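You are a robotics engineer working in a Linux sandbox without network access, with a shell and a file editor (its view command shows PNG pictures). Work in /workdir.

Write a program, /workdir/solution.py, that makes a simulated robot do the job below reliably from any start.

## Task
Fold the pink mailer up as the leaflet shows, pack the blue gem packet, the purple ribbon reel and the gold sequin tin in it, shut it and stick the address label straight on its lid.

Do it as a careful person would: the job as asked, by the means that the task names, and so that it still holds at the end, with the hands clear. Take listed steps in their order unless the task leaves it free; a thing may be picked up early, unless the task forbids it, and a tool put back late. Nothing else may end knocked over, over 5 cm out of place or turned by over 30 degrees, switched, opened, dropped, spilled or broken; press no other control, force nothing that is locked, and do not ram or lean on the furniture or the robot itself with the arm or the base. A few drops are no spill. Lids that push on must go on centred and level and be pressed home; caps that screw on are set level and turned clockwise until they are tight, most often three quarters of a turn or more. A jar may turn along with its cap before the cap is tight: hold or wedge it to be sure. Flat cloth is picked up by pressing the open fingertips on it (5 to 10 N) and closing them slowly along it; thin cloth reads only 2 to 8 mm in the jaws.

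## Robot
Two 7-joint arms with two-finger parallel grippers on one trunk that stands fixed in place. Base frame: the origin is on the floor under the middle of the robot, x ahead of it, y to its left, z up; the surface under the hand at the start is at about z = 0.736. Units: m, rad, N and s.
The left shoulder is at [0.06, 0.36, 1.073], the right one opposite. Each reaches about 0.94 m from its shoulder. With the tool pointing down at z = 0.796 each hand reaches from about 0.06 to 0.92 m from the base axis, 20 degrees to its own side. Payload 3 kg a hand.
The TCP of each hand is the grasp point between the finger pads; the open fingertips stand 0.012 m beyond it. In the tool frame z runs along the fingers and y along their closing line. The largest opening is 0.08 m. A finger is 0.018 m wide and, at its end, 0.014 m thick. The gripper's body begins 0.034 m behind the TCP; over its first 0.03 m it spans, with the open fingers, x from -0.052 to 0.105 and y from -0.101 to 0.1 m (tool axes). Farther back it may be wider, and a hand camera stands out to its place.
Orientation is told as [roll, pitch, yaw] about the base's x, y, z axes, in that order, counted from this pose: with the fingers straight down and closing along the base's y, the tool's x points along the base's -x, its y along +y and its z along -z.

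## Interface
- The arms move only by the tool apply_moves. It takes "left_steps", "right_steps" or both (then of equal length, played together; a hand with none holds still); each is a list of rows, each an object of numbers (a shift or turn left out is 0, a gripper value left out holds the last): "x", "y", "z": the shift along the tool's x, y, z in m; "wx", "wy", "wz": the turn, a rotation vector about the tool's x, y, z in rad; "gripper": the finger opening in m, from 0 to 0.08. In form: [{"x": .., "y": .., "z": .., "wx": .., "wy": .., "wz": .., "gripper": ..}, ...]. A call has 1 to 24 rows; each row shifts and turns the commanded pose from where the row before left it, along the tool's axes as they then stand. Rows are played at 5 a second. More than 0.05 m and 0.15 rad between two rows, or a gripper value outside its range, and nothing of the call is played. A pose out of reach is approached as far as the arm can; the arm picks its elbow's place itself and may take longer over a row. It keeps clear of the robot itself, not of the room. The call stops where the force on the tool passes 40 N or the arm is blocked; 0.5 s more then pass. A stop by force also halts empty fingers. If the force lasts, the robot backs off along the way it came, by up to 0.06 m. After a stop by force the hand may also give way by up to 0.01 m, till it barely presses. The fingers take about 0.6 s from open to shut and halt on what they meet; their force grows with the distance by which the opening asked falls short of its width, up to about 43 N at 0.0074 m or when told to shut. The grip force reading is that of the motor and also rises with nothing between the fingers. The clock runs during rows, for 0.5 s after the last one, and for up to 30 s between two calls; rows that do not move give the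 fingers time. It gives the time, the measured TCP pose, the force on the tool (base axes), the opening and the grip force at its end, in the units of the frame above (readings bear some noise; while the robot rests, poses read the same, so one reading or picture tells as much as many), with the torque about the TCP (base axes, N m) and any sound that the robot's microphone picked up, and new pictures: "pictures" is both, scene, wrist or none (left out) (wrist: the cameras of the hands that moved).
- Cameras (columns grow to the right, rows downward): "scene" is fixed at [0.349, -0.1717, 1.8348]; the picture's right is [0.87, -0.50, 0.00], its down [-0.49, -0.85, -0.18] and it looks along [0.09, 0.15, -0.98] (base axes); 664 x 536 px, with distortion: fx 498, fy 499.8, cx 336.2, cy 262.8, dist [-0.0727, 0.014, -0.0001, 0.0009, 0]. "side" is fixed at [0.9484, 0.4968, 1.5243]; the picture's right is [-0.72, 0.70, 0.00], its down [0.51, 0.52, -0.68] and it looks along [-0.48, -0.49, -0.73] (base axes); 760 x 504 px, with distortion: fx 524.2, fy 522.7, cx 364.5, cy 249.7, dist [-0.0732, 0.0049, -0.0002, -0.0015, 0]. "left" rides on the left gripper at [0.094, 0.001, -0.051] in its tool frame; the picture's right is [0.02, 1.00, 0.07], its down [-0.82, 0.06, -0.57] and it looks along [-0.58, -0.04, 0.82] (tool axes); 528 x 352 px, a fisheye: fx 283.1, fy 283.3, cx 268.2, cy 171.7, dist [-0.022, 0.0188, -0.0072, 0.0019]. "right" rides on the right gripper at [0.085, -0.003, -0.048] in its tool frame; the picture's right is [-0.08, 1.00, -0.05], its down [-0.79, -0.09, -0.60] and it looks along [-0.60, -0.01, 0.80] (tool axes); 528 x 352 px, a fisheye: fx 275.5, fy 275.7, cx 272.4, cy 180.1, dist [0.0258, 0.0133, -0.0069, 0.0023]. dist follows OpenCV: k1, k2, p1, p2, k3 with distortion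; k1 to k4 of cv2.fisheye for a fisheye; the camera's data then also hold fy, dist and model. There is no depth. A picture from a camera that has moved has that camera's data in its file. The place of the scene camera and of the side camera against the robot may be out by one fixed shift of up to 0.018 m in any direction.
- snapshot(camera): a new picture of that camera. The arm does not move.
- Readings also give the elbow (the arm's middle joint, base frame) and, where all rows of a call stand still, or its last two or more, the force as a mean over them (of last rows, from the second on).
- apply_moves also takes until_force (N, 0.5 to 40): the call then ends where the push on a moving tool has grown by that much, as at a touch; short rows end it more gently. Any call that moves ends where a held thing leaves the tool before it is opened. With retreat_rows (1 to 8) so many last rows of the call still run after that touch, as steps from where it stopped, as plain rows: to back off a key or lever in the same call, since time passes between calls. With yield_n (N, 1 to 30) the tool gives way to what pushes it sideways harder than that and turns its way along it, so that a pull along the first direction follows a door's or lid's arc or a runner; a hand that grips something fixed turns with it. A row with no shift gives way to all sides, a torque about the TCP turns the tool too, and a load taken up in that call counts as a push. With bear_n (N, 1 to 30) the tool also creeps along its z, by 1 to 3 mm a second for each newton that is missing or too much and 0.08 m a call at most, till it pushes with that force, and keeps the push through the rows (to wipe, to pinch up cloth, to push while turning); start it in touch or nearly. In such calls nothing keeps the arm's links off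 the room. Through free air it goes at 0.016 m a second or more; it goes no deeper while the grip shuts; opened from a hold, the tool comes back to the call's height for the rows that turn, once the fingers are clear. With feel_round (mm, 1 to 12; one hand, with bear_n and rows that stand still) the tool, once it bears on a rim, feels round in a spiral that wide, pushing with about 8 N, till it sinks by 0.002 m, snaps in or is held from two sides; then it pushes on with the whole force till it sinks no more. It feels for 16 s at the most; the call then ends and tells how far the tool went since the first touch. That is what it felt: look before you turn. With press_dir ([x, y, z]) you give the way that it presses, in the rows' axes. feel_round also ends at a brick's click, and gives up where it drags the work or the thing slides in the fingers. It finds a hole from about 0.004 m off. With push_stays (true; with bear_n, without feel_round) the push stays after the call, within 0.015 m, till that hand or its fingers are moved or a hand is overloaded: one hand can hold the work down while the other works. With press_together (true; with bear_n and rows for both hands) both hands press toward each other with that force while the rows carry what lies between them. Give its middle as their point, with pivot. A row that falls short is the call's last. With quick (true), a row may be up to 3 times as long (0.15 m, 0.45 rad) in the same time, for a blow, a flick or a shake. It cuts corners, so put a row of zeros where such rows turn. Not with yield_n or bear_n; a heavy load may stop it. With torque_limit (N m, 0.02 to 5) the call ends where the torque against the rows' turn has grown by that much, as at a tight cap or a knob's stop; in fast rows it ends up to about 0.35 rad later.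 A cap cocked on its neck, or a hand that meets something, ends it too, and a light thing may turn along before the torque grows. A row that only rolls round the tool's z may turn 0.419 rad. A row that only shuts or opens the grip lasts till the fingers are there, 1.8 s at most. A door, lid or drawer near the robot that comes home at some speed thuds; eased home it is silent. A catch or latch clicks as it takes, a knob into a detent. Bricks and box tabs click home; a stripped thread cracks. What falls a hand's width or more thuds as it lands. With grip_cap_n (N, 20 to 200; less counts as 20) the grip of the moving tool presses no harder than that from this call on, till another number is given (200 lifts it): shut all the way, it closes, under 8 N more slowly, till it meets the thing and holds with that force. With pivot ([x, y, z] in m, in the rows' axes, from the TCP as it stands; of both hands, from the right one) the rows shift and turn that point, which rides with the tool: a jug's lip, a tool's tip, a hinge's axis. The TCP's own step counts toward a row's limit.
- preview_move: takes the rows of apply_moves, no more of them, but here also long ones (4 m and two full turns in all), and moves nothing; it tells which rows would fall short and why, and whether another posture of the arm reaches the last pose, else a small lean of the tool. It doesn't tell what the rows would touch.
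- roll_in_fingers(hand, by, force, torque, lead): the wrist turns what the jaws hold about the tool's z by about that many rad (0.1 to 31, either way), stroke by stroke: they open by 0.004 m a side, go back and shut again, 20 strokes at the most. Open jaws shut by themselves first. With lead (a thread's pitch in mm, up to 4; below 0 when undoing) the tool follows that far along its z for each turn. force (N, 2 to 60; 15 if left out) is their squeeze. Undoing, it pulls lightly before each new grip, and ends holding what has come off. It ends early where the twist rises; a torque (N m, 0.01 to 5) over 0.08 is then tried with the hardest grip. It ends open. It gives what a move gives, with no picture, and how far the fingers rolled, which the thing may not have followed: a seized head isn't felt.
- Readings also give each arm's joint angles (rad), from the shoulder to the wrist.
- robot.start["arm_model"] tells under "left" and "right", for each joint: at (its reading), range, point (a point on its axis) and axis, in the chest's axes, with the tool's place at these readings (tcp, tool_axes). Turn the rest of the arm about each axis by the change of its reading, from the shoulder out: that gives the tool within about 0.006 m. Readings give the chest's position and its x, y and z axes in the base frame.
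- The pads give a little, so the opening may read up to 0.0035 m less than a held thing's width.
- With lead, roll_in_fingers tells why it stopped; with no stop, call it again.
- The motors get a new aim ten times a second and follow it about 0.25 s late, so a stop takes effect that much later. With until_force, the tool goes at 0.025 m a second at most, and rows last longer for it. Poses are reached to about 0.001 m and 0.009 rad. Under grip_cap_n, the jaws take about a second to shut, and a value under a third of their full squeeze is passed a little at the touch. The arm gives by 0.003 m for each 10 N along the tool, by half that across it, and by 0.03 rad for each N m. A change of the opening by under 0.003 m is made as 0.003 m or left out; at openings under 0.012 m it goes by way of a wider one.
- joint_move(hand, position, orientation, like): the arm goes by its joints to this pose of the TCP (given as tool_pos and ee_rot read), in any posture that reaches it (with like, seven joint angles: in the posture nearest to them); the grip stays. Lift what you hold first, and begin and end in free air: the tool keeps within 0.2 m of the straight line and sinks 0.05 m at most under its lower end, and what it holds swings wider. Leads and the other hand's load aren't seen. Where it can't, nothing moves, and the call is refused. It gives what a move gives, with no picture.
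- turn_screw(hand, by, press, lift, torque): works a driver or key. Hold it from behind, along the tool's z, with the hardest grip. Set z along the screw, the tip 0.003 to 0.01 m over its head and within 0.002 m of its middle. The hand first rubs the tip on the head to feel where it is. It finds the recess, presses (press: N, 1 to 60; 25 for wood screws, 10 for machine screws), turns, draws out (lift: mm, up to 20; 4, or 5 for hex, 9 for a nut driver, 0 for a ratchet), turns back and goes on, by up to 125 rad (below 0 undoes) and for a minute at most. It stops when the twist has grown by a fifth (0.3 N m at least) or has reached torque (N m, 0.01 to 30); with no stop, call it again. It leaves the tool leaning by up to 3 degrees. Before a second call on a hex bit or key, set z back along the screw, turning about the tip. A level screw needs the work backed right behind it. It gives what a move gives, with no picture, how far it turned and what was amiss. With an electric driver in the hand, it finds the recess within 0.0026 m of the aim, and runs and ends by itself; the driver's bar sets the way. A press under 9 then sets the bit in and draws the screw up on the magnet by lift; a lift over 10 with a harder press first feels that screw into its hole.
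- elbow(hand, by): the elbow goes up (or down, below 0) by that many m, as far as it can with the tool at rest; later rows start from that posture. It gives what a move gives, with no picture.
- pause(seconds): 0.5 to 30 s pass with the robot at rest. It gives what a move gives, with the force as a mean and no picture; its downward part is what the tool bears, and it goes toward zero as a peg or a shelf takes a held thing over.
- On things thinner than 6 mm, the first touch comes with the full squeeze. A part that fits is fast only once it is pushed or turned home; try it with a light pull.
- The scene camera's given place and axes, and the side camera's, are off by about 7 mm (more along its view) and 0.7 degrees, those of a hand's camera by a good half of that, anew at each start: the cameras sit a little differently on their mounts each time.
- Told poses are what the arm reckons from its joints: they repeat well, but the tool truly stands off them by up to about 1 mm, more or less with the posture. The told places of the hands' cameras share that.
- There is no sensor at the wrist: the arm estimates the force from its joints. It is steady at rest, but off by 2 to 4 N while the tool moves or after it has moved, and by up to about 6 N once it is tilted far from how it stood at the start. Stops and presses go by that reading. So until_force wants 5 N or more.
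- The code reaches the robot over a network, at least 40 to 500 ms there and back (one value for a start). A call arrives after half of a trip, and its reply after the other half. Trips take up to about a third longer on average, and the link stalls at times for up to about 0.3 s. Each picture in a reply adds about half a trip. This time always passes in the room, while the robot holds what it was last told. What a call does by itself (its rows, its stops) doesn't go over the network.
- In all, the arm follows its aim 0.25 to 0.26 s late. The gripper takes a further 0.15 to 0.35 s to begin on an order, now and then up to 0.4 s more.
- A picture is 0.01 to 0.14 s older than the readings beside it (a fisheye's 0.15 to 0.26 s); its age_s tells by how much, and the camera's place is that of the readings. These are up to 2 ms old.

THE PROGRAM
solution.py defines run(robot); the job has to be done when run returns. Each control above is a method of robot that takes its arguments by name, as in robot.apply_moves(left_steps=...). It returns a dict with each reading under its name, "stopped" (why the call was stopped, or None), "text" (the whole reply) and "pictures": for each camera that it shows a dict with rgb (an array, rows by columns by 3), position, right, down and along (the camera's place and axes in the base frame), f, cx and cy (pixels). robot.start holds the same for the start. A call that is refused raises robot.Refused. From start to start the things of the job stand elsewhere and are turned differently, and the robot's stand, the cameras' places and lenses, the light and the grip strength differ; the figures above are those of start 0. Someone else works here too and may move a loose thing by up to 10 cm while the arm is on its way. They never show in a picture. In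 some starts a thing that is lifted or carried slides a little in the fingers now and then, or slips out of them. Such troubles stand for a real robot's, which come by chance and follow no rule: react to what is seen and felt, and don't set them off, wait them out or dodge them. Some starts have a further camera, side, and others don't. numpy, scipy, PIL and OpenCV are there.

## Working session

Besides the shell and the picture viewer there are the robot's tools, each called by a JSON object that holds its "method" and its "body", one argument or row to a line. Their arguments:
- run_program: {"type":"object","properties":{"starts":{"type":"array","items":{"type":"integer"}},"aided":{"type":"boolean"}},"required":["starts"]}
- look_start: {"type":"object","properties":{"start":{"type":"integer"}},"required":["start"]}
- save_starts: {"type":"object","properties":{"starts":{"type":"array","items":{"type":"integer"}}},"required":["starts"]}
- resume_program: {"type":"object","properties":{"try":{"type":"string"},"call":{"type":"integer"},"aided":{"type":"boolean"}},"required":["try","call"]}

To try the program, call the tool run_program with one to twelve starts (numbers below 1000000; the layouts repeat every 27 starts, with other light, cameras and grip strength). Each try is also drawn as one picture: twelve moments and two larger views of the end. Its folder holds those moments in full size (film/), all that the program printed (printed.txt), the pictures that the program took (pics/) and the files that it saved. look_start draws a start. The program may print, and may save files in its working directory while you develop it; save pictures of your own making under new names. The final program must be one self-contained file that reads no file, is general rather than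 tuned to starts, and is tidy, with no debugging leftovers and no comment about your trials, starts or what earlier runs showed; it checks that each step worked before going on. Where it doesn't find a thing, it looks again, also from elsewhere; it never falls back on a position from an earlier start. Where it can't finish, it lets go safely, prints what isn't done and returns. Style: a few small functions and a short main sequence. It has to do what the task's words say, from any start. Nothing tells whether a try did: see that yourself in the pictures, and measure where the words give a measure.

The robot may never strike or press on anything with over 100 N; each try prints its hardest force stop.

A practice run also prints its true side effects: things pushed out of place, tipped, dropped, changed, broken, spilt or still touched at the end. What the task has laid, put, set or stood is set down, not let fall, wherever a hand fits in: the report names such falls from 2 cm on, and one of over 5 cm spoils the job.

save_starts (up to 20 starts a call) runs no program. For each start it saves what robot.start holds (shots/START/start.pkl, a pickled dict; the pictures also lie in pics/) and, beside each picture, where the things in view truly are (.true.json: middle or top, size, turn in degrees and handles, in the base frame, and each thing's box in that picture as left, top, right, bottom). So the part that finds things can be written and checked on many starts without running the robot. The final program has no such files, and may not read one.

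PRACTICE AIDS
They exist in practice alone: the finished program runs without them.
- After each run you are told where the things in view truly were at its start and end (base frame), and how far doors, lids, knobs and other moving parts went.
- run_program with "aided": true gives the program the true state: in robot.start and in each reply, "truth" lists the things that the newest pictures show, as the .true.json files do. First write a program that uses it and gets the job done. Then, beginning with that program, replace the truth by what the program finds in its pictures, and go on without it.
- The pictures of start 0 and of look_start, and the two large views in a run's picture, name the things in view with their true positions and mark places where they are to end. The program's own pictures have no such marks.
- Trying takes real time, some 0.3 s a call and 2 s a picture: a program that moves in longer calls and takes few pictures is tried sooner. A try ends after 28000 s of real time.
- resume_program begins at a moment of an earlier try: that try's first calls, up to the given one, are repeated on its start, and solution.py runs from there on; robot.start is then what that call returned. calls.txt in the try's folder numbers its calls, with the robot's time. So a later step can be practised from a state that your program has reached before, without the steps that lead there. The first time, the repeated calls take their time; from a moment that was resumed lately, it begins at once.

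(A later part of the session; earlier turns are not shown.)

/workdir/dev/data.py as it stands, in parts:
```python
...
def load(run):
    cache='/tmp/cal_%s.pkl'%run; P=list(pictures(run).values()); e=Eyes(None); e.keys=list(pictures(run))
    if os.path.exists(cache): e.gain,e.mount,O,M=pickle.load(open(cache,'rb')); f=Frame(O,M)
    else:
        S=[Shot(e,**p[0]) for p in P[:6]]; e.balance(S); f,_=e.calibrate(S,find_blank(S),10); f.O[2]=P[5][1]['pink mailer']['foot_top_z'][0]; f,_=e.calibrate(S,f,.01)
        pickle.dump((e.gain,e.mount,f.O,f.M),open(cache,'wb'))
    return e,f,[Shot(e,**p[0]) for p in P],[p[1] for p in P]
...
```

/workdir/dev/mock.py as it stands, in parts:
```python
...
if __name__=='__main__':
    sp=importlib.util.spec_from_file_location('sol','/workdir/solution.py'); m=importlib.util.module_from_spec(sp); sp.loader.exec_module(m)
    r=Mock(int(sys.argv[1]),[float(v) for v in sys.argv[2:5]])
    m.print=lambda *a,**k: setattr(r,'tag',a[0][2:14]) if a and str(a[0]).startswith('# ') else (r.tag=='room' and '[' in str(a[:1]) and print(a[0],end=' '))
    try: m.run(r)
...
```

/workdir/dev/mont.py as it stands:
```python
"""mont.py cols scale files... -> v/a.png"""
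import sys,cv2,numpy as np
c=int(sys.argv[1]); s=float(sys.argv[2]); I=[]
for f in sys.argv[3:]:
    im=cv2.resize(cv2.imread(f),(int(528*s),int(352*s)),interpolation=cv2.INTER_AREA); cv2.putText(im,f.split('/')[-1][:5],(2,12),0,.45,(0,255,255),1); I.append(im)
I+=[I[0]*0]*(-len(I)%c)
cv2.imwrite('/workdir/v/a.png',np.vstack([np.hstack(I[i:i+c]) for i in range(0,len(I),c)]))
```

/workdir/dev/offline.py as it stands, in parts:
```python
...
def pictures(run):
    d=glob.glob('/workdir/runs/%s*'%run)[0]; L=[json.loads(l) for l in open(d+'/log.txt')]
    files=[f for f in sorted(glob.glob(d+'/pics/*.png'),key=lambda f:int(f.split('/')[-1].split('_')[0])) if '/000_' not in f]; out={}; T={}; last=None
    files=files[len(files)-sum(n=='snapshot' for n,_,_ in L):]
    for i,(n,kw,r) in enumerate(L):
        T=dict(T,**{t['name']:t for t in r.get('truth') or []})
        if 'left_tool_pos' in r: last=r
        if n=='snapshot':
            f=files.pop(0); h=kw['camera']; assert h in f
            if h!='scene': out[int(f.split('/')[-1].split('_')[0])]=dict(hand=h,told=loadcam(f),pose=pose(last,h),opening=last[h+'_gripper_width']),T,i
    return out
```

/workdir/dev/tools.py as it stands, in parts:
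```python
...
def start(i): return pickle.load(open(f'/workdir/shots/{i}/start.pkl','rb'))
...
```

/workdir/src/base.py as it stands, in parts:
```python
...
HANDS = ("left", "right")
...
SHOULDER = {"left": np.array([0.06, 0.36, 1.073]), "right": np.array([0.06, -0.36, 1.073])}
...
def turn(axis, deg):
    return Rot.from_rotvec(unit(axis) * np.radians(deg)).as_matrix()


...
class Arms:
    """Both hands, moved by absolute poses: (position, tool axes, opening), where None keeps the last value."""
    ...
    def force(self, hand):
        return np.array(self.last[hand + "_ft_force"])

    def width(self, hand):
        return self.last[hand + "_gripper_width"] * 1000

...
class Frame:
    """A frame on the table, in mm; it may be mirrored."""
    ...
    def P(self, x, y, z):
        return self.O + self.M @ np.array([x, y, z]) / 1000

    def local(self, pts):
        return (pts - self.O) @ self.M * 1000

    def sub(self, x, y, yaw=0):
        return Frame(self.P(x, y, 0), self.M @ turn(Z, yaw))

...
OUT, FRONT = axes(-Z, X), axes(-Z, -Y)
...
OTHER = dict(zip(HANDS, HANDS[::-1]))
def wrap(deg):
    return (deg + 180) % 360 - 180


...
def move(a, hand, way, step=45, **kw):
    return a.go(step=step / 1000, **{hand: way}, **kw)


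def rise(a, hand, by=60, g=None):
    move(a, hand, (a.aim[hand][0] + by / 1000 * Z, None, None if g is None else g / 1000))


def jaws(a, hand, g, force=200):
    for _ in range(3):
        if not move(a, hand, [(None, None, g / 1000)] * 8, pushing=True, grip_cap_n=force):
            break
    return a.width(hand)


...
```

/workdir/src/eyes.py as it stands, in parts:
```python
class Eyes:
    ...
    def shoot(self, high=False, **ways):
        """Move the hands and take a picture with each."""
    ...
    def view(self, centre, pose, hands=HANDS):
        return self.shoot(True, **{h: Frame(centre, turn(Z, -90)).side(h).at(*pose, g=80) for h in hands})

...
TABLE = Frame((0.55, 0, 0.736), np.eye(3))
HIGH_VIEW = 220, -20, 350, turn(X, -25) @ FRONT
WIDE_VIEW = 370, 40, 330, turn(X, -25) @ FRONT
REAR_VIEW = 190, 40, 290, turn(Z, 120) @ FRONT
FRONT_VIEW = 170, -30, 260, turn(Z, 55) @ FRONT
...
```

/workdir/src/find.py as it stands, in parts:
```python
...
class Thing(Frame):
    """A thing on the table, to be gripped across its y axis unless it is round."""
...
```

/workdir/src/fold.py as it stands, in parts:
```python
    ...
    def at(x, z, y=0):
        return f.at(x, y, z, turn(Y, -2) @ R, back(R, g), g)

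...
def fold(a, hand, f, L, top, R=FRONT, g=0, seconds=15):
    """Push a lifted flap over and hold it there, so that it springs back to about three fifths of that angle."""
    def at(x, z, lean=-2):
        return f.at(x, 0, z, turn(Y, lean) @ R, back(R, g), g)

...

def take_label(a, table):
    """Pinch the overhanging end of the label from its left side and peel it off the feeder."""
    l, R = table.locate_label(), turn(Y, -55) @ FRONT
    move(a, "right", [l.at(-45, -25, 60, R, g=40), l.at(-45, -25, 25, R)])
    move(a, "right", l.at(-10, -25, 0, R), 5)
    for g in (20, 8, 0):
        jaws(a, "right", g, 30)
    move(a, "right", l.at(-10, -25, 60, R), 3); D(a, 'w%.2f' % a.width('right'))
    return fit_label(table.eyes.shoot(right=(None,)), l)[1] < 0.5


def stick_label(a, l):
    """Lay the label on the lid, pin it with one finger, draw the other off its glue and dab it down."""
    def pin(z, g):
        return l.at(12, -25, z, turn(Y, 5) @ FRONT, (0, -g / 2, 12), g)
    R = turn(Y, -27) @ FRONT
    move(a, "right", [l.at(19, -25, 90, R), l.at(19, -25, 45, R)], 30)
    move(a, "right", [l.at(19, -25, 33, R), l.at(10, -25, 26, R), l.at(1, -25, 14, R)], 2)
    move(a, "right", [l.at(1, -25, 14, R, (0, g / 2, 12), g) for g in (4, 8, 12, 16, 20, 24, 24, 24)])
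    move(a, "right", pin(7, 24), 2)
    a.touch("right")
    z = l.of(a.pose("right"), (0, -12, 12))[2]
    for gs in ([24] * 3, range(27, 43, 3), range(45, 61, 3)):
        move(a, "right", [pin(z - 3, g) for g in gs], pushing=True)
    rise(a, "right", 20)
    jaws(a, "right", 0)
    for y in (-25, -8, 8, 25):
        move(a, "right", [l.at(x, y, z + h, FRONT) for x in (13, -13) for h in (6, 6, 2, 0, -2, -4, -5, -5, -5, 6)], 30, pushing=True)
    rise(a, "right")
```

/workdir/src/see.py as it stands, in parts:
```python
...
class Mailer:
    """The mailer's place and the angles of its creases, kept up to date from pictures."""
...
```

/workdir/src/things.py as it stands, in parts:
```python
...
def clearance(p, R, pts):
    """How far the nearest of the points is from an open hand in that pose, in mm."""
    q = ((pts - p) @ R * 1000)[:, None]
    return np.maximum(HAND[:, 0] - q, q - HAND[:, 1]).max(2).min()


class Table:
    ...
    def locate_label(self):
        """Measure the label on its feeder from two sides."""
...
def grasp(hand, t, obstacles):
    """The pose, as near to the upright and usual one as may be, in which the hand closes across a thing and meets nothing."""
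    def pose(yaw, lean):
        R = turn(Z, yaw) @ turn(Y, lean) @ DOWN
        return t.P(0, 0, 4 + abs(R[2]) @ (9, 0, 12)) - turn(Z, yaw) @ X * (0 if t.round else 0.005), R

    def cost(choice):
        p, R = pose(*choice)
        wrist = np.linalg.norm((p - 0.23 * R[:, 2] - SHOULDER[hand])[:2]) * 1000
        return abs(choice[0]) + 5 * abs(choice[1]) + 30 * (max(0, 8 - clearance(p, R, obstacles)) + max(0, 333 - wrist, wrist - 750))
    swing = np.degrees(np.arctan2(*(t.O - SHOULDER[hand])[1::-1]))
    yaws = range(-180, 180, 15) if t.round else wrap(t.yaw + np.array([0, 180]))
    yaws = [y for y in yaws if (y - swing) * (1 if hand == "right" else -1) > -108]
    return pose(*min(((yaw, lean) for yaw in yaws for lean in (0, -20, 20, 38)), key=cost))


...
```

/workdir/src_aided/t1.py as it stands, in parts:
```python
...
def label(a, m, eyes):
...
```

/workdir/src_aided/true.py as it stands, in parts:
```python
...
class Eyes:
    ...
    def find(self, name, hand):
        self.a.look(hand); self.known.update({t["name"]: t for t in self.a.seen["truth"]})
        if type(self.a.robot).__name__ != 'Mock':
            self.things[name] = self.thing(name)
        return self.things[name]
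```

```bash
cd /workdir && cat > src/dbg.py <<'E'

import json, time
STRICT, REPLAY, TRUE, SEEN = True, None, {}, {}
SHORT = {"front wall": ("F", "front"), "back wall": ("B", "back"), "lid": ("lid", "lid"), "tuck flap": ("tuck", "tuck")}
for h in HANDS:
    SHORT.update({h + " " + k: (h[0] + s, h + " " + n) for k, s, n in (("front ear", "fe", "front ear"), ("back ear", "be", "back ear"), ("outer wall", "o", "outer"),
                                                                 ("wall top", "t", "top"), ("inner wall", "i", "inner"), ("lid wing", "w", "wing"))})
SHORT = {"pink mailer " + k: v for k, v in SHORT.items()}


def note(r):
    keys = ("time:", "stops so far", "left_", "right_", "chest", "left joints", "right joints")
    return " | ".join(l for l in r["text"].split("\n") if not l.startswith(keys) and "as much as was asked" not in l)


_play = Arms.play


def _logged(self, tracks, **kw):
    s = _play(self, tracks, **kw)
    n = note(self.last)
    if n:
        print("[!%d %s]" % (self.robot.n, "left tool" if "held thing" in n and "heard" not in n else n[:90]), end=" ")
    return s


Arms.play = _logged


class Spy:
    """Logs every call of the robot; replays an earlier log first."""
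    def __init__(self, robot):
        global print
        self._r, self.start, self.Refused, self.old = robot, robot.start, robot.Refused, []
        open("log.txt", "w").close()
        if REPLAY:
            self.old = [json.loads(l) for l in open(REPLAY[0] + "/log.txt")][:REPLAY[1] + 1]
            self.start = self.old[0][2]
            _p = print
            print = lambda *x, **k: self.n >= REPLAY[1] and _p(*x, **k)
        self.n = -1; self._dump("start", {}, self.start)
    def _dump(self, name, kw, r):
        self.n += 1
        TRUE.update({t["name"]: t for t in r.get("truth") or []})
        with open("log.txt", "a") as f:
            f.write(json.dumps((name, kw, {k: v for k, v in r.items() if k != "pictures"}), default=lambda o: np.asarray(o).tolist()) + "\n")
    def __getattr__(self, name):
        def call(**kw):
            if self.n + 1 < len(self.old):
                was, _, r = self.old[self.n + 1]
                assert was == name, (self.n + 1, was, name)
                if name == "snapshot":
                    f = r.setdefault("pic", "%s/pics/%03d_%s" % (REPLAY[0], self.n + 1, kw["camera"]))
                    c = {k: np.array(v) if isinstance(v, list) else v for k, v in json.load(open(f + ".json")).items()}
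                    r["pictures"] = {kw["camera"]: dict(c, rgb=cv2.imread(f + ".png")[:, :, ::-1].copy())}
            else:
                r = getattr(self._r, name)(**kw)
            self._dump(name, kw, r)
            return r
        return call


_init = Arms.__init__
Arms.__init__ = lambda self, robot: _init(self, robot if type(robot).__name__ == "Mock" else Spy(robot))


def D(a, tag="", hand=None):
    now = {v[0]: TRUE[k]["now"] for k, v in SHORT.items() if k in TRUE}
    ch = {k: v for k, v in now.items() if abs(v - SEEN.get(k, 0)) > 3.5}
    SEEN.update(ch)
    print(tag, *["%s=%.0f" % kv for kv in ch.items()], *(["%.0fN" % np.linalg.norm(a.force(hand))] if hand else []), end="|")


def S(a, tag):
    print()
    print("# " + tag, "@%d" % a.robot.n, end=": ")


_locate, _fit = Mailer.locate, fit
SHARE = [0]


def fit(*x):
    out = _fit(*x); SHARE[0] = out[1]
    if out[1] < .7: print("share%.2f" % out[1], end=" ")
    return out


def locate(self, *hands, **kw):
    f = _locate(self, *hands, **kw)
    t, out = TRUE.get("pink mailer"), []
    if t:
        e, yaw = -f.local(t["centre"])[:2], wrap(f.yaw - t["yaw"])
        if np.linalg.norm(e) > 1.8 or abs(yaw) > 1.2: out.append("%.0f,%.0f,%.1f" % (*e, yaw))
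        out += ["%s%.0f/%.0f" % (s, self.angles[n], TRUE[k]["now"]) for k, (s, n) in SHORT.items() if k in TRUE and n in kw.get("bent", ()) and abs(self.angles[n] - TRUE[k]["now"]) > (1.5 if s == "B" else 8)]
    else:
        out += ["%s%.0f" % (s, self.angles[n]) for k, (s, n) in SHORT.items() if n in kw.get("bent", ())]
    if out: print("<%d %s>" % (self.eyes.a.robot.n, " ".join(out)), end="")
    return f


Mailer.locate = locate
_run = run


def run(robot):
    _run(robot)
    t = TRUE.get("pink mailer")
    if t:
        f = Frame(t["centre"], turn(Z, t["yaw"]))
        print("\nEND", t["centre"], t["yaw"], *[(n[-4:], np.round(f.local(TRUE[n]["centre"])).astype(int).tolist(), TRUE[n]["tilt"]) for n in ("blue gem packet", "purple ribbon reel", "gold sequin tin", "address label") if n in TRUE],
              TRUE["address label"]["yaw"] - t["yaw"], *["%s=%.0f" % (v[0], TRUE[k]["now"]) for k, v in SHORT.items() if k in TRUE and abs(TRUE[k]["now"] - 90) > 3])
E
cat > src/stub.py <<'E'

# Truth stubs for the mock.
def survey(a, eyes):
    TRUE.update({t["name"]: t for t in a.robot.truth}); t = TRUE["pink mailer"]
    f = Frame(t["centre"][:2] + [a.robot.z], turn(Z, t["yaw"]))
    eyes.view(TABLE.O, HIGH_VIEW); eyes.view(TABLE.O, WIDE_VIEW)
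    middle = np.clip(f.P(0, 60, 0), (0.5, -0.1, 0), (0.56, 0.1, 1))
    eyes.view(middle, REAR_VIEW) + eyes.view(middle, FRONT_VIEW)
    return [], f
Shot = lambda *x: None
search = lambda shots, state, *x: state
fit = lambda shots, state, *x: ((state[0], dict(state[1], back=88 if state[1]["back"] > 80 else state[1]["back"])), 1)
Mailer.locate = _locate
# edge x at y=0 and its yaw; leaflet x, y, yaw
LAY = {15: (.305, 7, .824, .108, 7), 10: (.43, 6, .956, .128, -4), 13: (.38, 0, .832, -.012, 3), 2: (.34, -4, .804, -.288, -19), 26: (.288, -4, .796, -.208, -8), 7: (.38, -2, .844, -.032, 16),
       8: (.39, 2, .888, -.204, -5), 9: (.383, 5, .904, -.084, 9), 16: (.268, -6, .756, -.168, 1), 23: (.393, 2, .888, -.028, -4), 25: (.444, -6, .896, -.24, -16), 6: (.404, -5, .928, -.044, -1)}
FOOT = [.79, .79, .76, .77, .8, .85, .92, .79, .89, .89, .96, .71, .85, .84, .86, .80, .75, .8, .76, .79, .76, .81, .77, .88, .77, .85, .8]
def find_borders(shots, z):
    import sys; i = int(sys.argv[1]); v = LAY.get(i, (FOOT[i] - .49, 0, FOOT[i] + .01, 0, 0))
    return Frame((v[0], 0, z), turn(Z, v[1])), Frame((v[2], v[3], z), turn(Z, v[4]))
def _thing(name, shots, centre, half, pitch):
    t = TRUE[name]
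    return Thing(np.array([*t["centre"][:2], centre[2]]) if pitch == 2 else centre, t["yaw"] if np.linalg.norm(centre[:2] - t["centre"][:2]) < .01 or pitch == 2 else 0, 2, "gem" not in name)
FINDERS = {k: partial(_thing, c + " " + k) for k, c in zip(FINDERS, ("blue", "purple", "gold"))}
find_label = lambda *x: Frame(TRUE["address label"]["centre"], turn(Z, TRUE["address label"]["yaw"]))
fit_label = lambda shots, l: (l, 1 if len(shots) == 2 or DONE else DONE.append(1) or 0)
DONE = []
_lock = lock
def lock(a, hand, s):
    rise(a, OTHER[hand], 30); return True
E
cat > mk <<'E'
#!/bin/bash
# mk [extra]: debug build -> solution.py ; mk stub -> /tmp/mocksol.py ; mk replay RUN CALL ; mk final
cd /workdir/src; MAIN="base.py see.py eyes.py find.py things.py fold.py main.py"
case "$1" in
stub) cat $MAIN dbg.py stub.py > /tmp/mocksol.py; exit;;
replay) (cat $MAIN dbg.py; echo "REPLAY = '$(ls -d /workdir/runs/$2*)', $3") > ../solution.py;;
final) cat $MAIN | sed -E '/^ *[DS]\(a[,)]/d; s/; D\(a[,)].*$//' > ../solution.py;;
*) cat $MAIN dbg.py $(for f in "$@"; do echo $f.py; done) > ../solution.py;;
esac
python3 -m py_compile ../solution.py
E
sed -i "s#'/workdir/solution.py'#'/tmp/mocksol.py'#; s/(r.tag=='room' and '\[' in str(a\[:1\]) and print(a\[0\],end=' '))/(a and str(a[0]).startswith(('goal','>[','Not','drag')) and print(a[0].replace(' 0.3 0.3',''),end=' '))/" dev/mock.py
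sed -i "s/opening=last\[h+'_gripper_width'\])/opening=last[h+'_gripper_width']*1000)/" dev/offline.py
./mk stub; time BRIEF=1 python3 dev/mock.py 13
```

```text
goal[0.53  0.045] >[0.71 0.3 ] >[0.51 0.38] drag-19-3 ['13'] [('room', -0.52), ('rib', -0.57)]
real	0m4.214s
user	0m3.799s
sys	0m0.605s
```

```bash
cd /workdir && seq 0 26 | OMP_NUM_THREADS=1 BRIEF=1 xargs -P2 -n1 python3 dev/mock.py 2>&1 | cut -c1-250; ./mk
```

```text
goal[0.49  0.045] >[0.43 0.38] drag13-35 ['0'] [('label', -0.51)] seq: 0.00r7 SHORT98@366;
goal[0.45 0.03] >[0.56 0.36] >[0.43 0.36] drag-13+35 ['1'] []
goal[0.47  0.105] >[0.55 0.44] >[0.43 0.44] drag-11+33 ['3'] []
goal[0.5   0.045] >[0.56 0.38] >[0.48 0.38] drag49+21 drag-67+88 ['2'] [('survey', -0.57), ('room', -0.71), ('rib', -0.66), ('label', -0.57)]
goal[0.48 0.06] >[0.54 0.39] drag-22+0 ['4'] []
goal[0.51  0.045] >[0.49 0.38] >[0.72 0.26] drag-4-18 ['5'] []
goal[0.56  0.045] >[0.64 0.38] drag-47+69 ['6'] [('seq', -0.63)] seq: 0.00r1 SHORT46@373;
goal[0.51  0.045] >[0.48 0.38] >[0.71 0.28] drag9+13 ['7'] []
goal[0.54 0.12] >[0.51 0.45] >[0.45 0.45] drag1+21 ['8'] [('survey', -0.57), ('room', -0.53), ('label', -0.57)]
goal[0.53 0.09] >[ 0.49 -0.24] >[0.48 0.42] >[0.71 0.36] drag36-58 ['9'] []
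goal[0.56 0.12] >[0.46 0.45] >[0.74 0.38] drag-5-65 drag67-88 ['10'] [] seq: 0.08r7;
goal[0.42 0.06] >[0.63 0.31] >[0.43 0.39] drag-21+43 ['11'] [('room', -0.51)] room: 0.06l4; ears l: 0.09l4; wing r: 0.04l4; shut: 0.08l4 SHORT6@468;
goal[0.51  0.105] >[0.44 0.44] >[0.69 0.37] drag20-42 ['12'] []
goal[0.53  0.045] >[0.71 0.3 ] >[0.51 0.38] drag-19-3 ['13'] [('room', -0.52), ('rib', -0.57)]
goal[0.52  0.045] >[0.52 0.38] >[0.73 0.26] drag-2-20 ['14'] [('survey', -0.57), ('room', -0.62), ('seq', -0.57), ('label', -0.57)]
goal[0.5   0.045] >[0.68 0.3 ] drag20+2 ['15'] []
goal[0.46  0.045] >[0.43 0.38] >[0.67 0.26] drag14+8 ['16'] [('survey', -0.54), ('room', -0.54), ('label', -0.54)]
goal[0.5   0.045] >[0.43 0.38] >[ 0.47 -0.29] >[0.69 0.29] drag-20-2 ['17'] [] room: 0.09l4;
goal[0.47  0.075] >[0.44 0.41] >[0.69 0.28] drag18+4 ['18'] []
goal[0.49  0.045] >[0.54 0.38] >[0.43 0.38] drag11-33 ['19'] []
goal[0.46 0.06] >[0.43 0.39] >[0.67 0.28] drag-16-6 ['20'] []
goal[0.5  0.09] >[0.5  0.42] >[0.43 0.42] drag-6+76 drag-67+88 ['21'] []
goal[0.46  0.045] >[0.51 0.38] >[0.43 0.38] drag-19+89 drag-67+88 ['22'] [('room', -0.56)]
goal[0.54 0.09] >[0.54 0.43] >[0.72 0.37] drag31-53 ['23'] [] label: 0.00r2 SHORT396@509;
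goal[0.47  0.045] >[0.46 0.38] >[0.52 0.38] drag-19+41 ['24'] [('survey', -0.52), ('room', -0.58), ('label', -0.52)]
goal[0.56 0.03] >[0.77 0.28] >[0.7  0.35] drag43-65 ['25'] [('survey', -0.56), ('room', -0.6), ('seq', -0.59), ('label', -0.56)]
goal[0.5   0.045] >[0.68 0.3 ] >[ 0.34 -0.26] drag-2-20 ['26'] [('room', -0.53), ('seq', -0.57)]
```

```bash
cd /workdir && SHOW=seq python3 dev/mock.py 0 2>&1 | head -8; SHOW=seq python3 dev/mock.py 6 2>&1 | head -8;  SHOW=label python3 dev/mock.py 23 2>&1 | head -11; python3 -c "
import sys; sys.path.insert(0,'dev')
from tools import *
m=start(0)['arm_model']['right']; print([j['range'] for j in m['joints']] if 'joints' in m else m['range'])"
```

```text
goal[0.49  0.045] >[0.43 0.38] drag13-35 359 ('l', [0.08, -0.23, -0.11, 2.41, -0.03, 0.96, -0.01]) ('r', [0.28, -0.21, -0.12, 2.39, -0.03, 0.96, 0.18]) err 0
360 ('r', [-0.03, -0.13, 0.23, 2.8, -0.64, 0.55, 2.08]) err 0
363 ('r', [-0.03, 0.21, 0.15, 2.7, -1.13, 0.42, 2.08]) err 87
366 ('r', [0.27, 0.29, -0.15, 2.67, -1.15, 0.33, 2.08]) err 98
367 ('r', [1.01, 0.48, -0.74, 2.74, -0.45, 0.07, 2.08]) err 94
368 ('r', [1.01, 0.48, -0.74, 2.74, -0.45, 0.07, 2.08]) err 0
369 ('r', [1.04, 0.35, -0.4, 2.32, 0.28, 0.51, 0.42]) err 26
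370 ('r', [1.04, 0.54, -0.31, 2.17, 0.36, 0.47, 0.45]) err 0
goal[0.56  0.045] >[0.64 0.38] drag-47+69 361 ('l', [0.2, -0.23, -0.23, 2.4, -0.06, 0.96, 0.02]) ('r', [0.3, -0.21, -0.14, 2.39, -0.03, 0.96, 0.19]) err 0
363 ('r', [0.74, -0.2, -0.86, 2.89, 0.48, 0.12, -1.12]) err 2
366 ('r', [2.02, -0.44, -2.13, 2.81, 0.66, -0.23, -1.4]) err 14
369 ('r', [2.09, -0.54, -2.21, 2.78, 0.64, -0.31, -1.43]) err 0
370 ('r', [2.12, -0.63, -2.26, 2.76, 0.62, -0.37, -1.45]) err 0
371 ('r', [2.12, -0.63, -2.26, 2.76, 0.62, -0.37, -1.45]) err 0
372 ('r', [2.86, -0.56, -2.38, 2.12, -0.62, 0.69, 0.93]) err 28
373 ('r', [2.86, -0.94, -2.22, 1.9, -1.01, 0.86, 1.23]) err 46
goal[0.54 0.09] >[0.54 0.43] >[0.72 0.37] drag31-53 466 ('l', [-0.01, -0.21, -0.12, 2.39, -0.03, 0.96, -0.11]) ('r', [0.41, -0.18, -0.15, 2.36, -0.03, 0.96, 0.28]) err 0
467 ('r', [0.41, 0.5, -0.12, 1.66, 0.07, 0.99, 0.27]) err 0
470 ('r', [0.6, 1.02, -0.29, 0.92, -0.18, 1.66, 0.79]) err 0
473 ('r', [0.57, 1.55, -0.46, 0.16, -0.18, 2.16, 0.7]) err 38
474 ('r', [0.75, 1.39, -0.72, 0.7, 0.04, 1.86, 0.68]) err 42
475 ('r', [0.78, 1.32, -0.68, 0.84, -0.0, 1.79, 0.7]) err 23
476 ('r', [0.78, 1.32, -0.68, 0.84, -0.01, 1.79, 0.7]) err 23
477 ('r', [0.78, 1.32, -0.68, 0.84, -0.01, 1.79, 0.7]) err 23
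478 ('r', [0.79, 1.27, -0.73, 0.8, -0.01, 1.88, 0.64]) err 22
479 ('r', [0.65, 1.44, -0.72, 0.4, -0.0, 2.06, 0.64]) err 16
482 ('r', [0.59, 1.73, -0.42, 0.1, 0.27, 2.64, 0.94]) err 328
[[-2.86234, 2.86234], [-1.72788, 1.72788], [-2.86234, 2.86234], [0.10472, 3.03687], [-2.86234, 2.86234], [-0.57596, 3.12414], [-3.64774, 2.07694]]
```

```bash
cd /workdir && grep -l preview runs/*/calls.txt | head -3; python3 - <<'E'
s=open('/workdir/src/fold.py').read()
a=s.index('def take_label')
s=s[:a]+'''def label_grip(table, l):
    """The frame in which the label l is pinched; it is turned towards the robot if the feeder is far away."""
    reach = np.linalg.norm((table.label.P(-210, -25, 0) - SHOULDER["right"])[:2])
    return l.sub(-10, -25, np.interp(reach, (0.72, 0.8), (0, 38)))


def take_label(a, table):
    """Pinch the overhanging end of the label from its left side and peel it off the feeder."""
    l, R = table.locate_label(), turn(Y, -55) @ FRONT
    grip = label_grip(table, l)
    move(a, "right", [grip.at(-30, 0, 60, R, g=40), grip.at(-30, 0, 22, R)])
    move(a, "right", grip.at(0, 0, 0, R), 5)
    for g in (20, 8, 0):
        jaws(a, "right", g, 30)
    move(a, "right", grip.at(0, 0, 60, R), 3); D(a, 'w%.2f' % a.width('right'))
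    return fit_label(table.eyes.shoot(right=(None,)), l)[1] < 0.5


def stick_label(a, table, l):
    """Lay the label on the lid, pin it with one finger, draw the other off its glue and dab it down."""
    def pin(z, g):
        return grip.at(22, 0, z, turn(Y, 5) @ FRONT, (0, -g / 2, 12), g)
    grip, R = label_grip(table, l), turn(Y, -27) @ FRONT
    move(a, "right", [grip.at(29, 0, 90, R), grip.at(29, 0, 45, R)], 30)
    move(a, "right", [grip.at(29, 0, 33, R), grip.at(20, 0, 26, R), grip.at(11, 0, 14, R)], 2)
    move(a, "right", [grip.at(11, 0, 14, R, (0, g / 2, 12), g) for g in (4, 8, 12, 16, 20, 24, 24, 24)])
'''+s[s.index('    move(a, "right", pin(7, 24), 2)'):]
open('/workdir/src/fold.py','w').write(s)
s=open('/workdir/src/things.py').read()
s=s.replace('''        return abs(choice[0]) + 5 * abs(choice[1]) + 30 * (max(0, 8 - clearance(p, R, obstacles)) + max(0, 333 - wrist, wrist - 750))
''','''        room = clearance(p, R, obstacles)
        return abs(choice[0]) + 6 * abs(choice[1]) + 5 * max(0, 12 - room) + 30 * max(0, 2 - room) + 30 * max(0, 333 - wrist, wrist - 750)
''').replace("> -108]","> -100]").replace("(0, -20, 20, 38)","(0, -10, -20, 10, 20, 38)")
open('/workdir/src/things.py','w').write(s)
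E
./mk stub; echo 0 6 23 21 12 4 16 26 | OMP_NUM_THREADS=1 BRIEF=1 xargs -P2 -n1 python3 dev/mock.py 2>&1 | cut -c1-250
cat > src/pv.py <<'E'
_survey = survey
def survey(a, eyes):
    for rows in ([dict(z=.1)], [dict(z=.1), dict(x=.3), dict(wz=3)]):
        r = a.robot.preview_move(right_steps=rows); print({k: v for k, v in r.items() if k not in ('truth', 'pictures')})
    return _survey(a, eyes)
E
./mk pv
```

```text
runs/018_start6/calls.txt
goal[0.56  0.045] >[0.64 0.38] drag-47+69 ['6'] [('seq', -0.51)] seq: SHORT5@366;
Traceback (most recent call last):
  File "/workdir/dev/mock.py", line 53, in <module>
    try: m.run(r)
         ~~~~~^^^
  File "/tmp/mocksol.py", line 1334, in run
    _run(robot)
    ~~~~^^^^^^^
  File "/tmp/mocksol.py", line 1223, in run
    jobs[name](a, table, m)
    ~~~~~~~~~~^^^^^^^^^^^^^
  File "/tmp/mocksol.py", line 1193, in label
    stick_label(a, Frame(m.frame.P(20, 0, 62.5), m.frame.M))
    ~~~~~~~~~~~^^^^^^^^^^^^^^^^^^^^^^^^^^^^^^^^^^^^^^^^^^^^^
TypeError: stick_label() missing 1 required positional argument: 'l'
goal[0.49  0.045] >[0.43 0.38] drag13-35 ['0'] [('label', -0.51)] seq: 0.00r7 SHORT32@366;
Traceback (most recent call last):
  File "/workdir/dev/mock.py", line 53, in <module>
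    try: m.run(r)
         ~~~~~^^^
  File "/tmp/mocksol.py", line 1334, in run
    _run(robot)
    ~~~~^^^^^^^
  File "/tmp/mocksol.py", line 1223, in run
    jobs[name](a, table, m)
    ~~~~~~~~~~^^^^^^^^^^^^^
  File "/tmp/mocksol.py", line 1193, in label
    stick_label(a, Frame(m.frame.P(20, 0, 62.5), m.frame.M))
    ~~~~~~~~~~~^^^^^^^^^^^^^^^^^^^^^^^^^^^^^^^^^^^^^^^^^^^^^
TypeError: stick_label() missing 1 required positional argument: 'l'
goal[0.54 0.09] >[0.54 0.43] >[0.72 0.37] drag31-53 ['23'] []
Traceback (most recent call last):
  File "/workdir/dev/mock.py", line 53, in <module>
    try: m.run(r)
         ~~~~~^^^
  File "/tmp/mocksol.py", line 1334, in run
    _run(robot)
    ~~~~^^^^^^^
  File "/tmp/mocksol.py", line 1223, in run
    jobs[name](a, table, m)
    ~~~~~~~~~~^^^^^^^^^^^^^
  File "/tmp/mocksol.py", line 1193, in label
    stick_label(a, Frame(m.frame.P(20, 0, 62.5), m.frame.M))
    ~~~~~~~~~~~^^^^^^^^^^^^^^^^^^^^^^^^^^^^^^^^^^^^^^^^^^^^^
TypeError: stick_label() missing 1 required positional argument: 'l'
goal[0.5  0.09] >[0.5  0.42] >[0.43 0.42] drag-6+76 drag-67+88 ['21'] []
Traceback (most recent call last):
  File "/workdir/dev/mock.py", line 53, in <module>
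    try: m.run(r)
         ~~~~~^^^
  File "/tmp/mocksol.py", line 1334, in run
    _run(robot)
    ~~~~^^^^^^^
  File "/tmp/mocksol.py", line 1223, in run
    jobs[name](a, table, m)
    ~~~~~~~~~~^^^^^^^^^^^^^
  File "/tmp/mocksol.py", line 1193, in label
    stick_label(a, Frame(m.frame.P(20, 0, 62.5), m.frame.M))
    ~~~~~~~~~~~^^^^^^^^^^^^^^^^^^^^^^^^^^^^^^^^^^^^^^^^^^^^^
TypeError: stick_label() missing 1 required positional argument: 'l'
goal[0.51  0.105] >[0.44 0.44] >[0.69 0.37] drag20-42 ['12'] []
Traceback (most recent call last):
  File "/workdir/dev/mock.py", line 53, in <module>
    try: m.run(r)
         ~~~~~^^^
  File "/tmp/mocksol.py", line 1334, in run
    _run(robot)
    ~~~~^^^^^^^
  File "/tmp/mocksol.py", line 1223, in run
    jobs[name](a, table, m)
    ~~~~~~~~~~^^^^^^^^^^^^^
  File "/tmp/mocksol.py", line 1193, in label
    stick_label(a, Frame(m.frame.P(20, 0, 62.5), m.frame.M))
    ~~~~~~~~~~~^^^^^^^^^^^^^^^^^^^^^^^^^^^^^^^^^^^^^^^^^^^^^
TypeError: stick_label() missing 1 required positional argument: 'l'
goal[0.48 0.06] >[0.54 0.39] drag-22+0 ['4'] []
Traceback (most recent call last):
  File "/workdir/dev/mock.py", line 53, in <module>
    try: m.run(r)
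         ~~~~~^^^
  File "/tmp/mocksol.py", line 1334, in run
    _run(robot)
    ~~~~^^^^^^^
  File "/tmp/mocksol.py", line 1223, in run
    jobs[name](a, table, m)
    ~~~~~~~~~~^^^^^^^^^^^^^
  File "/tmp/mocksol.py", line 1193, in label
    stick_label(a, Frame(m.frame.P(20, 0, 62.5), m.frame.M))
    ~~~~~~~~~~~^^^^^^^^^^^^^^^^^^^^^^^^^^^^^^^^^^^^^^^^^^^^^
TypeError: stick_label() missing 1 required positional argument: 'l'
goal[0.46  0.045] >[0.43 0.38] >[0.67 0.26] drag14+8 ['16'] [('survey', -0.54), ('room', -0.54), ('label', -0.54)]
Traceback (most recent call last):
  File "/workdir/dev/mock.py", line 53, in <module>
    try: m.run(r)
         ~~~~~^^^
  File "/tmp/mocksol.py", line 1334, in run
    _run(robot)
    ~~~~^^^^^^^
  File "/tmp/mocksol.py", line 1223, in run
    jobs[name](a, table, m)
    ~~~~~~~~~~^^^^^^^^^^^^^
  File "/tmp/mocksol.py", line 1193, in label
    stick_label(a, Frame(m.frame.P(20, 0, 62.5), m.frame.M))
    ~~~~~~~~~~~^^^^^^^^^^^^^^^^^^^^^^^^^^^^^^^^^^^^^^^^^^^^^
TypeError: stick_label() missing 1 required positional argument: 'l'
goal[0.5   0.045] >[0.68 0.3 ] >[ 0.34 -0.26] drag-2-20 ['26'] [('room', -0.53), ('seq', -0.57)]
Traceback (most recent call last):
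  File "/workdir/dev/mock.py", line 53, in <module>
    try: m.run(r)
         ~~~~~^^^
  File "/tmp/mocksol.py", line 1334, in run
    _run(robot)
    ~~~~^^^^^^^
  File "/tmp/mocksol.py", line 1223, in run
    jobs[name](a, table, m)
    ~~~~~~~~~~^^^^^^^^^^^^^
  File "/tmp/mocksol.py", line 1193, in label
    stick_label(a, Frame(m.frame.P(20, 0, 62.5), m.frame.M))
    ~~~~~~~~~~~^^^^^^^^^^^^^^^^^^^^^^^^^^^^^^^^^^^^^^^^^^^^^
TypeError: stick_label() missing 1 required positional argument: 'l'
```

```bash
cd /workdir && sed -i 's/stick_label(a, Frame/stick_label(a, table, Frame/' src/main.py && ./mk stub; echo 23 21 | OMP_NUM_THREADS=1 BRIEF=1 xargs -P2 -n1 python3 dev/mock.py 2>&1 | tail -3 | cut -c1-250; ./mk pv
```

```text
goal[0.54 0.09] >[0.54 0.43] >[0.72 0.37] drag31-53 ['23'] []
goal[0.5  0.09] >[0.5  0.42] >[0.43 0.42] drag-6+76 drag-67+88 ['21'] []
```

{"method": "run_program", "body": {
  "starts": [13],
  "aided": true
}}

```text
start 13: the program ran to its end; ended at 881 s after 346 calls; force stops 3, the hardest at 43 N; side effects: none; picture: runs/076_start13/film.png
truly, at the start (base frame, m): pink mailer middle [0.514, -0.091, 0.748], turned -87.0 degrees; blue gem packet middle [0.514, 0.184, 0.754], turned -101.0 degrees; pink mailer inside top [0.518, -0.091, 0.749], turned -87.0 degrees; purple ribbon reel middle [0.51, -0.469, 0.754], turned -68.0 degrees; gold sequin tin middle [0.624, 0.22, 0.754], turned -119.0 degrees; address label middle [0.628, -0.412, 0.822], turned -116.0 degrees; pink mailer left inner wall middle [0.505, 0.095, 0.748], turned to -0.0 degrees (shut 90.0, open 0.0); pink mailer left wall top middle [0.507, 0.062, 0.748], turned to -0.0 degrees (shut 90.0, open 0.0); pink mailer right inner wall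 middle [0.522, -0.276, 0.748], turned to -0.0 degrees (shut 90.0, open 0.0); pink mailer left outer wall middle [0.508, 0.028, 0.748], turned to -0.0 degrees (shut 90.0, open 0.0); pink mailer right front ear middle [0.438, -0.202, 0.748], turned to -0.0 degrees (shut 90.0, open 0.0); pink mailer right wall top middle [0.521, -0.243, 0.748], turned to -0.0 degrees (shut 90.0, open 0.0); pink mailer left back ear middle [0.589, 0.02, 0.748], turned to 0.0 degrees (shut 90.0, open 0.0); pink mailer right outer wall middle [0.519, -0.21, 0.748], turned to -0.0 degrees (shut 90.0, open 0.0); pink mailer left front ear middle [0.428, 0.013, 0.748], turned to -0.0 degrees (shut 90.0, open 0.0); pink mailer left lid wing middle [0.671, 0.016, 0.748], turned to 0.0 degrees (shut 90.0, open 0.0)
truly, at the end (base frame, m): pink mailer middle [0.581, -0.073, 0.748], turned -91.0 degrees; blue gem packet middle [0.516, 0.38, 0.754], turned 0.0 degrees; pink mailer inside top [0.585, -0.073, 0.749], turned -91.0 degrees; purple ribbon reel middle [0.51, -0.469, 0.754], turned -68.0 degrees; gold sequin tin middle [0.711, 0.3, 0.754], turned -119.0 degrees; address label middle [0.628, -0.412, 0.822], turned -116.0 degrees; pink mailer right lid wing middle [0.636, -0.173, 0.859], turned to -1.2 degrees (shut 90.0, open 0.0); pink mailer tuck flap middle [0.64, -0.074, 0.935], turned to -0.6 degrees (shut 90.0, open 0.0); pink mailer right wall top middle [0.58, -0.158, 0.809], turned to 92.7 degrees (shut 90.0, open 0.0); pink mailer right front ear middle [0.55, -0.158, 0.778], turned to 89.4 degrees (shut 90.0, open 0.0); pink mailer right outer wall middle [0.58, -0.162, 0.779], turned to 89.5 degrees (shut 90.0, open 0.0); pink mailer right inner wall middle [0.58, -0.155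, 0.779], turned to 86.6 degrees (shut 90.0, open 0.0); pink mailer lid middle [0.637, -0.074, 0.859], turned to -0.1 degrees (shut 90.0, open 0.0); pink mailer right back ear middle [0.61, -0.159, 0.778], turned to 89.4 degrees (shut 90.0, open 0.0); pink mailer front wall middle [0.529, -0.072, 0.778], turned to 88.3 degrees (shut 90.0, open 0.0); label feeder middle [0.671, -0.434, 0.784], turned -116.0 degrees
truly, parts that move: pink mailer left inner wall turns from 90 (shut) to 0 (open) degrees: -0 at the start, -0 to 113.6 on the way, 61.6 at the end; pink mailer left wall top turns from 90 (shut) to 0 (open) degrees: -0 at the start, -0 to 25.1 on the way, 16.3 at the end; pink mailer right inner wall turns from 90 (shut) to 0 (open) degrees: -0 at the start, -0 to 138.5 on the way, 86.6 at the end; pink mailer left outer wall turns from 90 (shut) to 0 (open) degrees: -0 at the start, -2.8 to 3.1 on the way, 3.1 at the end; pink mailer right front ear turns from 90 (shut) to 0 (open) degrees: -0 at the start, -64.6 to 152.2 on the way, 89.4 at the end; pink mailer right wall top turns from 90 (shut) to 0 (open) degrees: -0 at the start, -0 to 93.1 on the way, 92.7 at the end; pink mailer left back ear turns from 90 (shut) to 0 (open) degrees: 0 at the start, 0 to 152.5 on the way, 90.5 at the end; pink mailer right outer wall turns from 90 (shut) to 0 (open) degrees: -0 at the start, -0.4 to 90.5 on the way, 89.5 at the end

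# survey @0: {'stopped': None, 'text': 'every row is in reach', 'every row is in reach': ''}
{'stopped': None, 'text': 'right hand would fall short: row 2, 3 (row 2: joint 2, 4 at its end (1 is at the shoulder); short by 0.197 m and 0.0 rad; no clear posture reaches the last pose from here)', 'right hand would fall short': 'row 2, 3 (row 2: joint 2, 4 at its end (1 is at the shoulder); short by 0.197 m and 0.0 rad; no clear posture reaches the last pose from here)'}

# room @26: goal[0.53  0.045]|sequin tin w48.5|>[0.71 0.3 ]|down3.0|gem packet w41.8|>[0.51 0.38]|down2.9|drag-19-3 3.7 2.7|
# F @86: pry0.9 e0 F=19|pry0.9 e2 F=45| F=19|fold F=149 lfe=-33 rfe=-33 19N|> F=94|
# ears r @113: pry0.6 e0 rbe=24|pry0.6 e1 rbe=49| rbe=22|fold rbe=150 3N|> rbe=90|sweep F=84 rfe=152|> rfe=90|
# ears l @144: pry2.0 e0 lbe=26|pry2.0 e2 lbe=50| lbe=22|fold lbe=152 3N|> lbe=91|[!166 stopped in row 8 (left hand): the force on the tool passed its limit at 40 N (the readings] [!167 stopped in row 2 (left hand): the force on the tool passed its limit at 40 N (the readings] sweep F=78 lfe=34|> lfe=9|<176 lfe92/9>
# B @176: pry0.8 e3 F=91 rt=14 ri=14|pry0.8 e3 ri=30| rt=3 ri=11|up B=52 7N|hold B=86|<212 -0,2,-1.2>
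# side r @212: fold ro=7 rt=16 ri=129 3N|> ri=71|up w2.9 ro=84 rt=2 ri=17 5N|rest lbe=96 ro=47 ri=40|<229 -0,2,-1.1>
# roll r @229: in B=90 ro=90 rt=10 ri=87|down ri=113 2N|[!241 left tool] z20.3 lbe=91 rt=70 ri=106|[!258 heard: click] z18.9 rt=84 ri=96|anchor|<271 1,5,1.1>
# side l @271: pry2.0 e0 lt=14 li=15|pry2.0 e0 li=34| lt=1 li=13|fold lt=15 li=102 rt=88 ri=92 39N|> li=57|up w2.9 li=70 rt=93 ri=86 2N|rest lt=11 li=57|share0.69 <300 -3,3,2.3 lo14/3 li146/57>fold li=72 3N|>|up w3.2 24N|rest li=57|share0.43 share0.56 <320 li41/57>fold lfe=4 lt=20 li=114 2N|> li=63|[!330 stopped in row 23 (left hand): the force on the tool passed its limit at 43 N (the reading] up w3.1 5N|rest|share0.44 <341 li77/62>Not done: folding the mailer, packing it, shutting it, labelling it; side wall has failed three times.

END [0.581, -0.073, 0.748] -91.0 ('cket', [-452, -73, 6], 0) ('reel', [397, -64, 6], 0) (' tin', [-375, 123, 6], 0) ('abel', [338, 53, 74], 0) -25.0 lid=-0 tuck=-1 lfe=4 lo=3 lt=16 li=62 lw=1 ri=87 rw=-1
```

```bash
cd /workdir && cat dev/lg.py; python3 dev/lg.py 076 164 169; python3 dev/mont.py 2 1 runs/076*/pics/{143,144,175,176}_*.png
```

```text
"""lg.py run a b : calls a..b of a run in the mailer frame"""
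import sys,glob; sys.path.insert(0,'/workdir/dev')
from arm import *
from lib import *
exec(open('/workdir/dev/dbg.py').read())
L=load(glob.glob('/workdir/runs/%s*/log.txt'%sys.argv[1])[0]); m=None
for i,(n,kw,r) in enumerate(L):
    m=([t for t in r.get('truth') or [] if t['name']=='pink mailer']+[m])[0]
    if i==0: z=m['foot_top_z'][0]+.0003
    if not int(sys.argv[2])<=i<=int(sys.argv[3]) or 'left_tool_pos' not in r: continue
    M=turn(Z,m['yaw']); O=np.array(m['centre'][:2]+[z]); s=''
    for h in HANDS:
        if h+'_steps' in kw or len(sys.argv)>4:
            R=Rot.from_euler('xyz',r[h+'_ee_rot']).as_matrix()@DOWN
            s+=' %s(%.0f %.0f %.1f)F(%.0f %.0f %.0f)g%.0f'%(h[0],*(M.T@(r[h+'_tool_pos']+R[:,2]*.012-O)*1000),*(M.T@r[h+'_ft_force']),r[h+'_gripper_width']*1000)
    g=gap({h:np.array(r[h+'_joint angles']) for h in HANDS},{h:r[h+'_gripper_width'] for h in HANDS})
    print(i,'%.0fs'%r['time'],s,'gap%.0f'%(g[0]*1000) if g[0]<.03 else '',tr(r).split('M')[0],'M%.0f,%.0f,%.0f'%(O[0]*1000,O[1]*1000,m['yaw']),note(r)[:50])
164 403s  gap29 lbe=152 rbe=90  M538,44,-89 
165 407s  l(-147 75 129.0)F(-2 -1 -2)g0  lbe=91 rbe=90  M538,44,-89 
166 409s  l(-112 -89 48.2)F(-4 1 -1)g10  F=79 lfe=-32 rbe=90  M539,44,-89 stopped in row 8 (left hand): the force on the too
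167 410s  l(-114 -90 46.2)F(-3 0 0)g0  F=78 lfe=-28 rbe=90  M540,43,-89 stopped in row 2 (left hand): the force on the too
168 414s  l(-120 -46 21.4)F(-4 -0 -1)g0  B=1 lfe=34 rbe=89  M565,1,-84 
169 430s   B=1 lfe=34 rbe=89  M565,1,-84 [ WARN:0@0.005] global loadsave.cpp:275 findDecoder imread_('runs/076*/pics/143_*.png'): can't open/read file: check file path/integrity
Traceback (most recent call last):
  File "/workdir/dev/mont.py", line 5, in <module>
    im=cv2.resize(cv2.imread(f),(int(528*s),int(352*s)),interpolation=cv2.INTER_AREA); cv2.putText(im,f.split('/')[-1][:5],(2,12),0,.45,(0,255,255),1); I.append(im)
cv2.error: OpenCV(4.12.0) /io/opencv/modules/imgproc/src/resize.cpp:4208: error: (-215:Assertion failed) !ssize.empty() in function 'resize'
```

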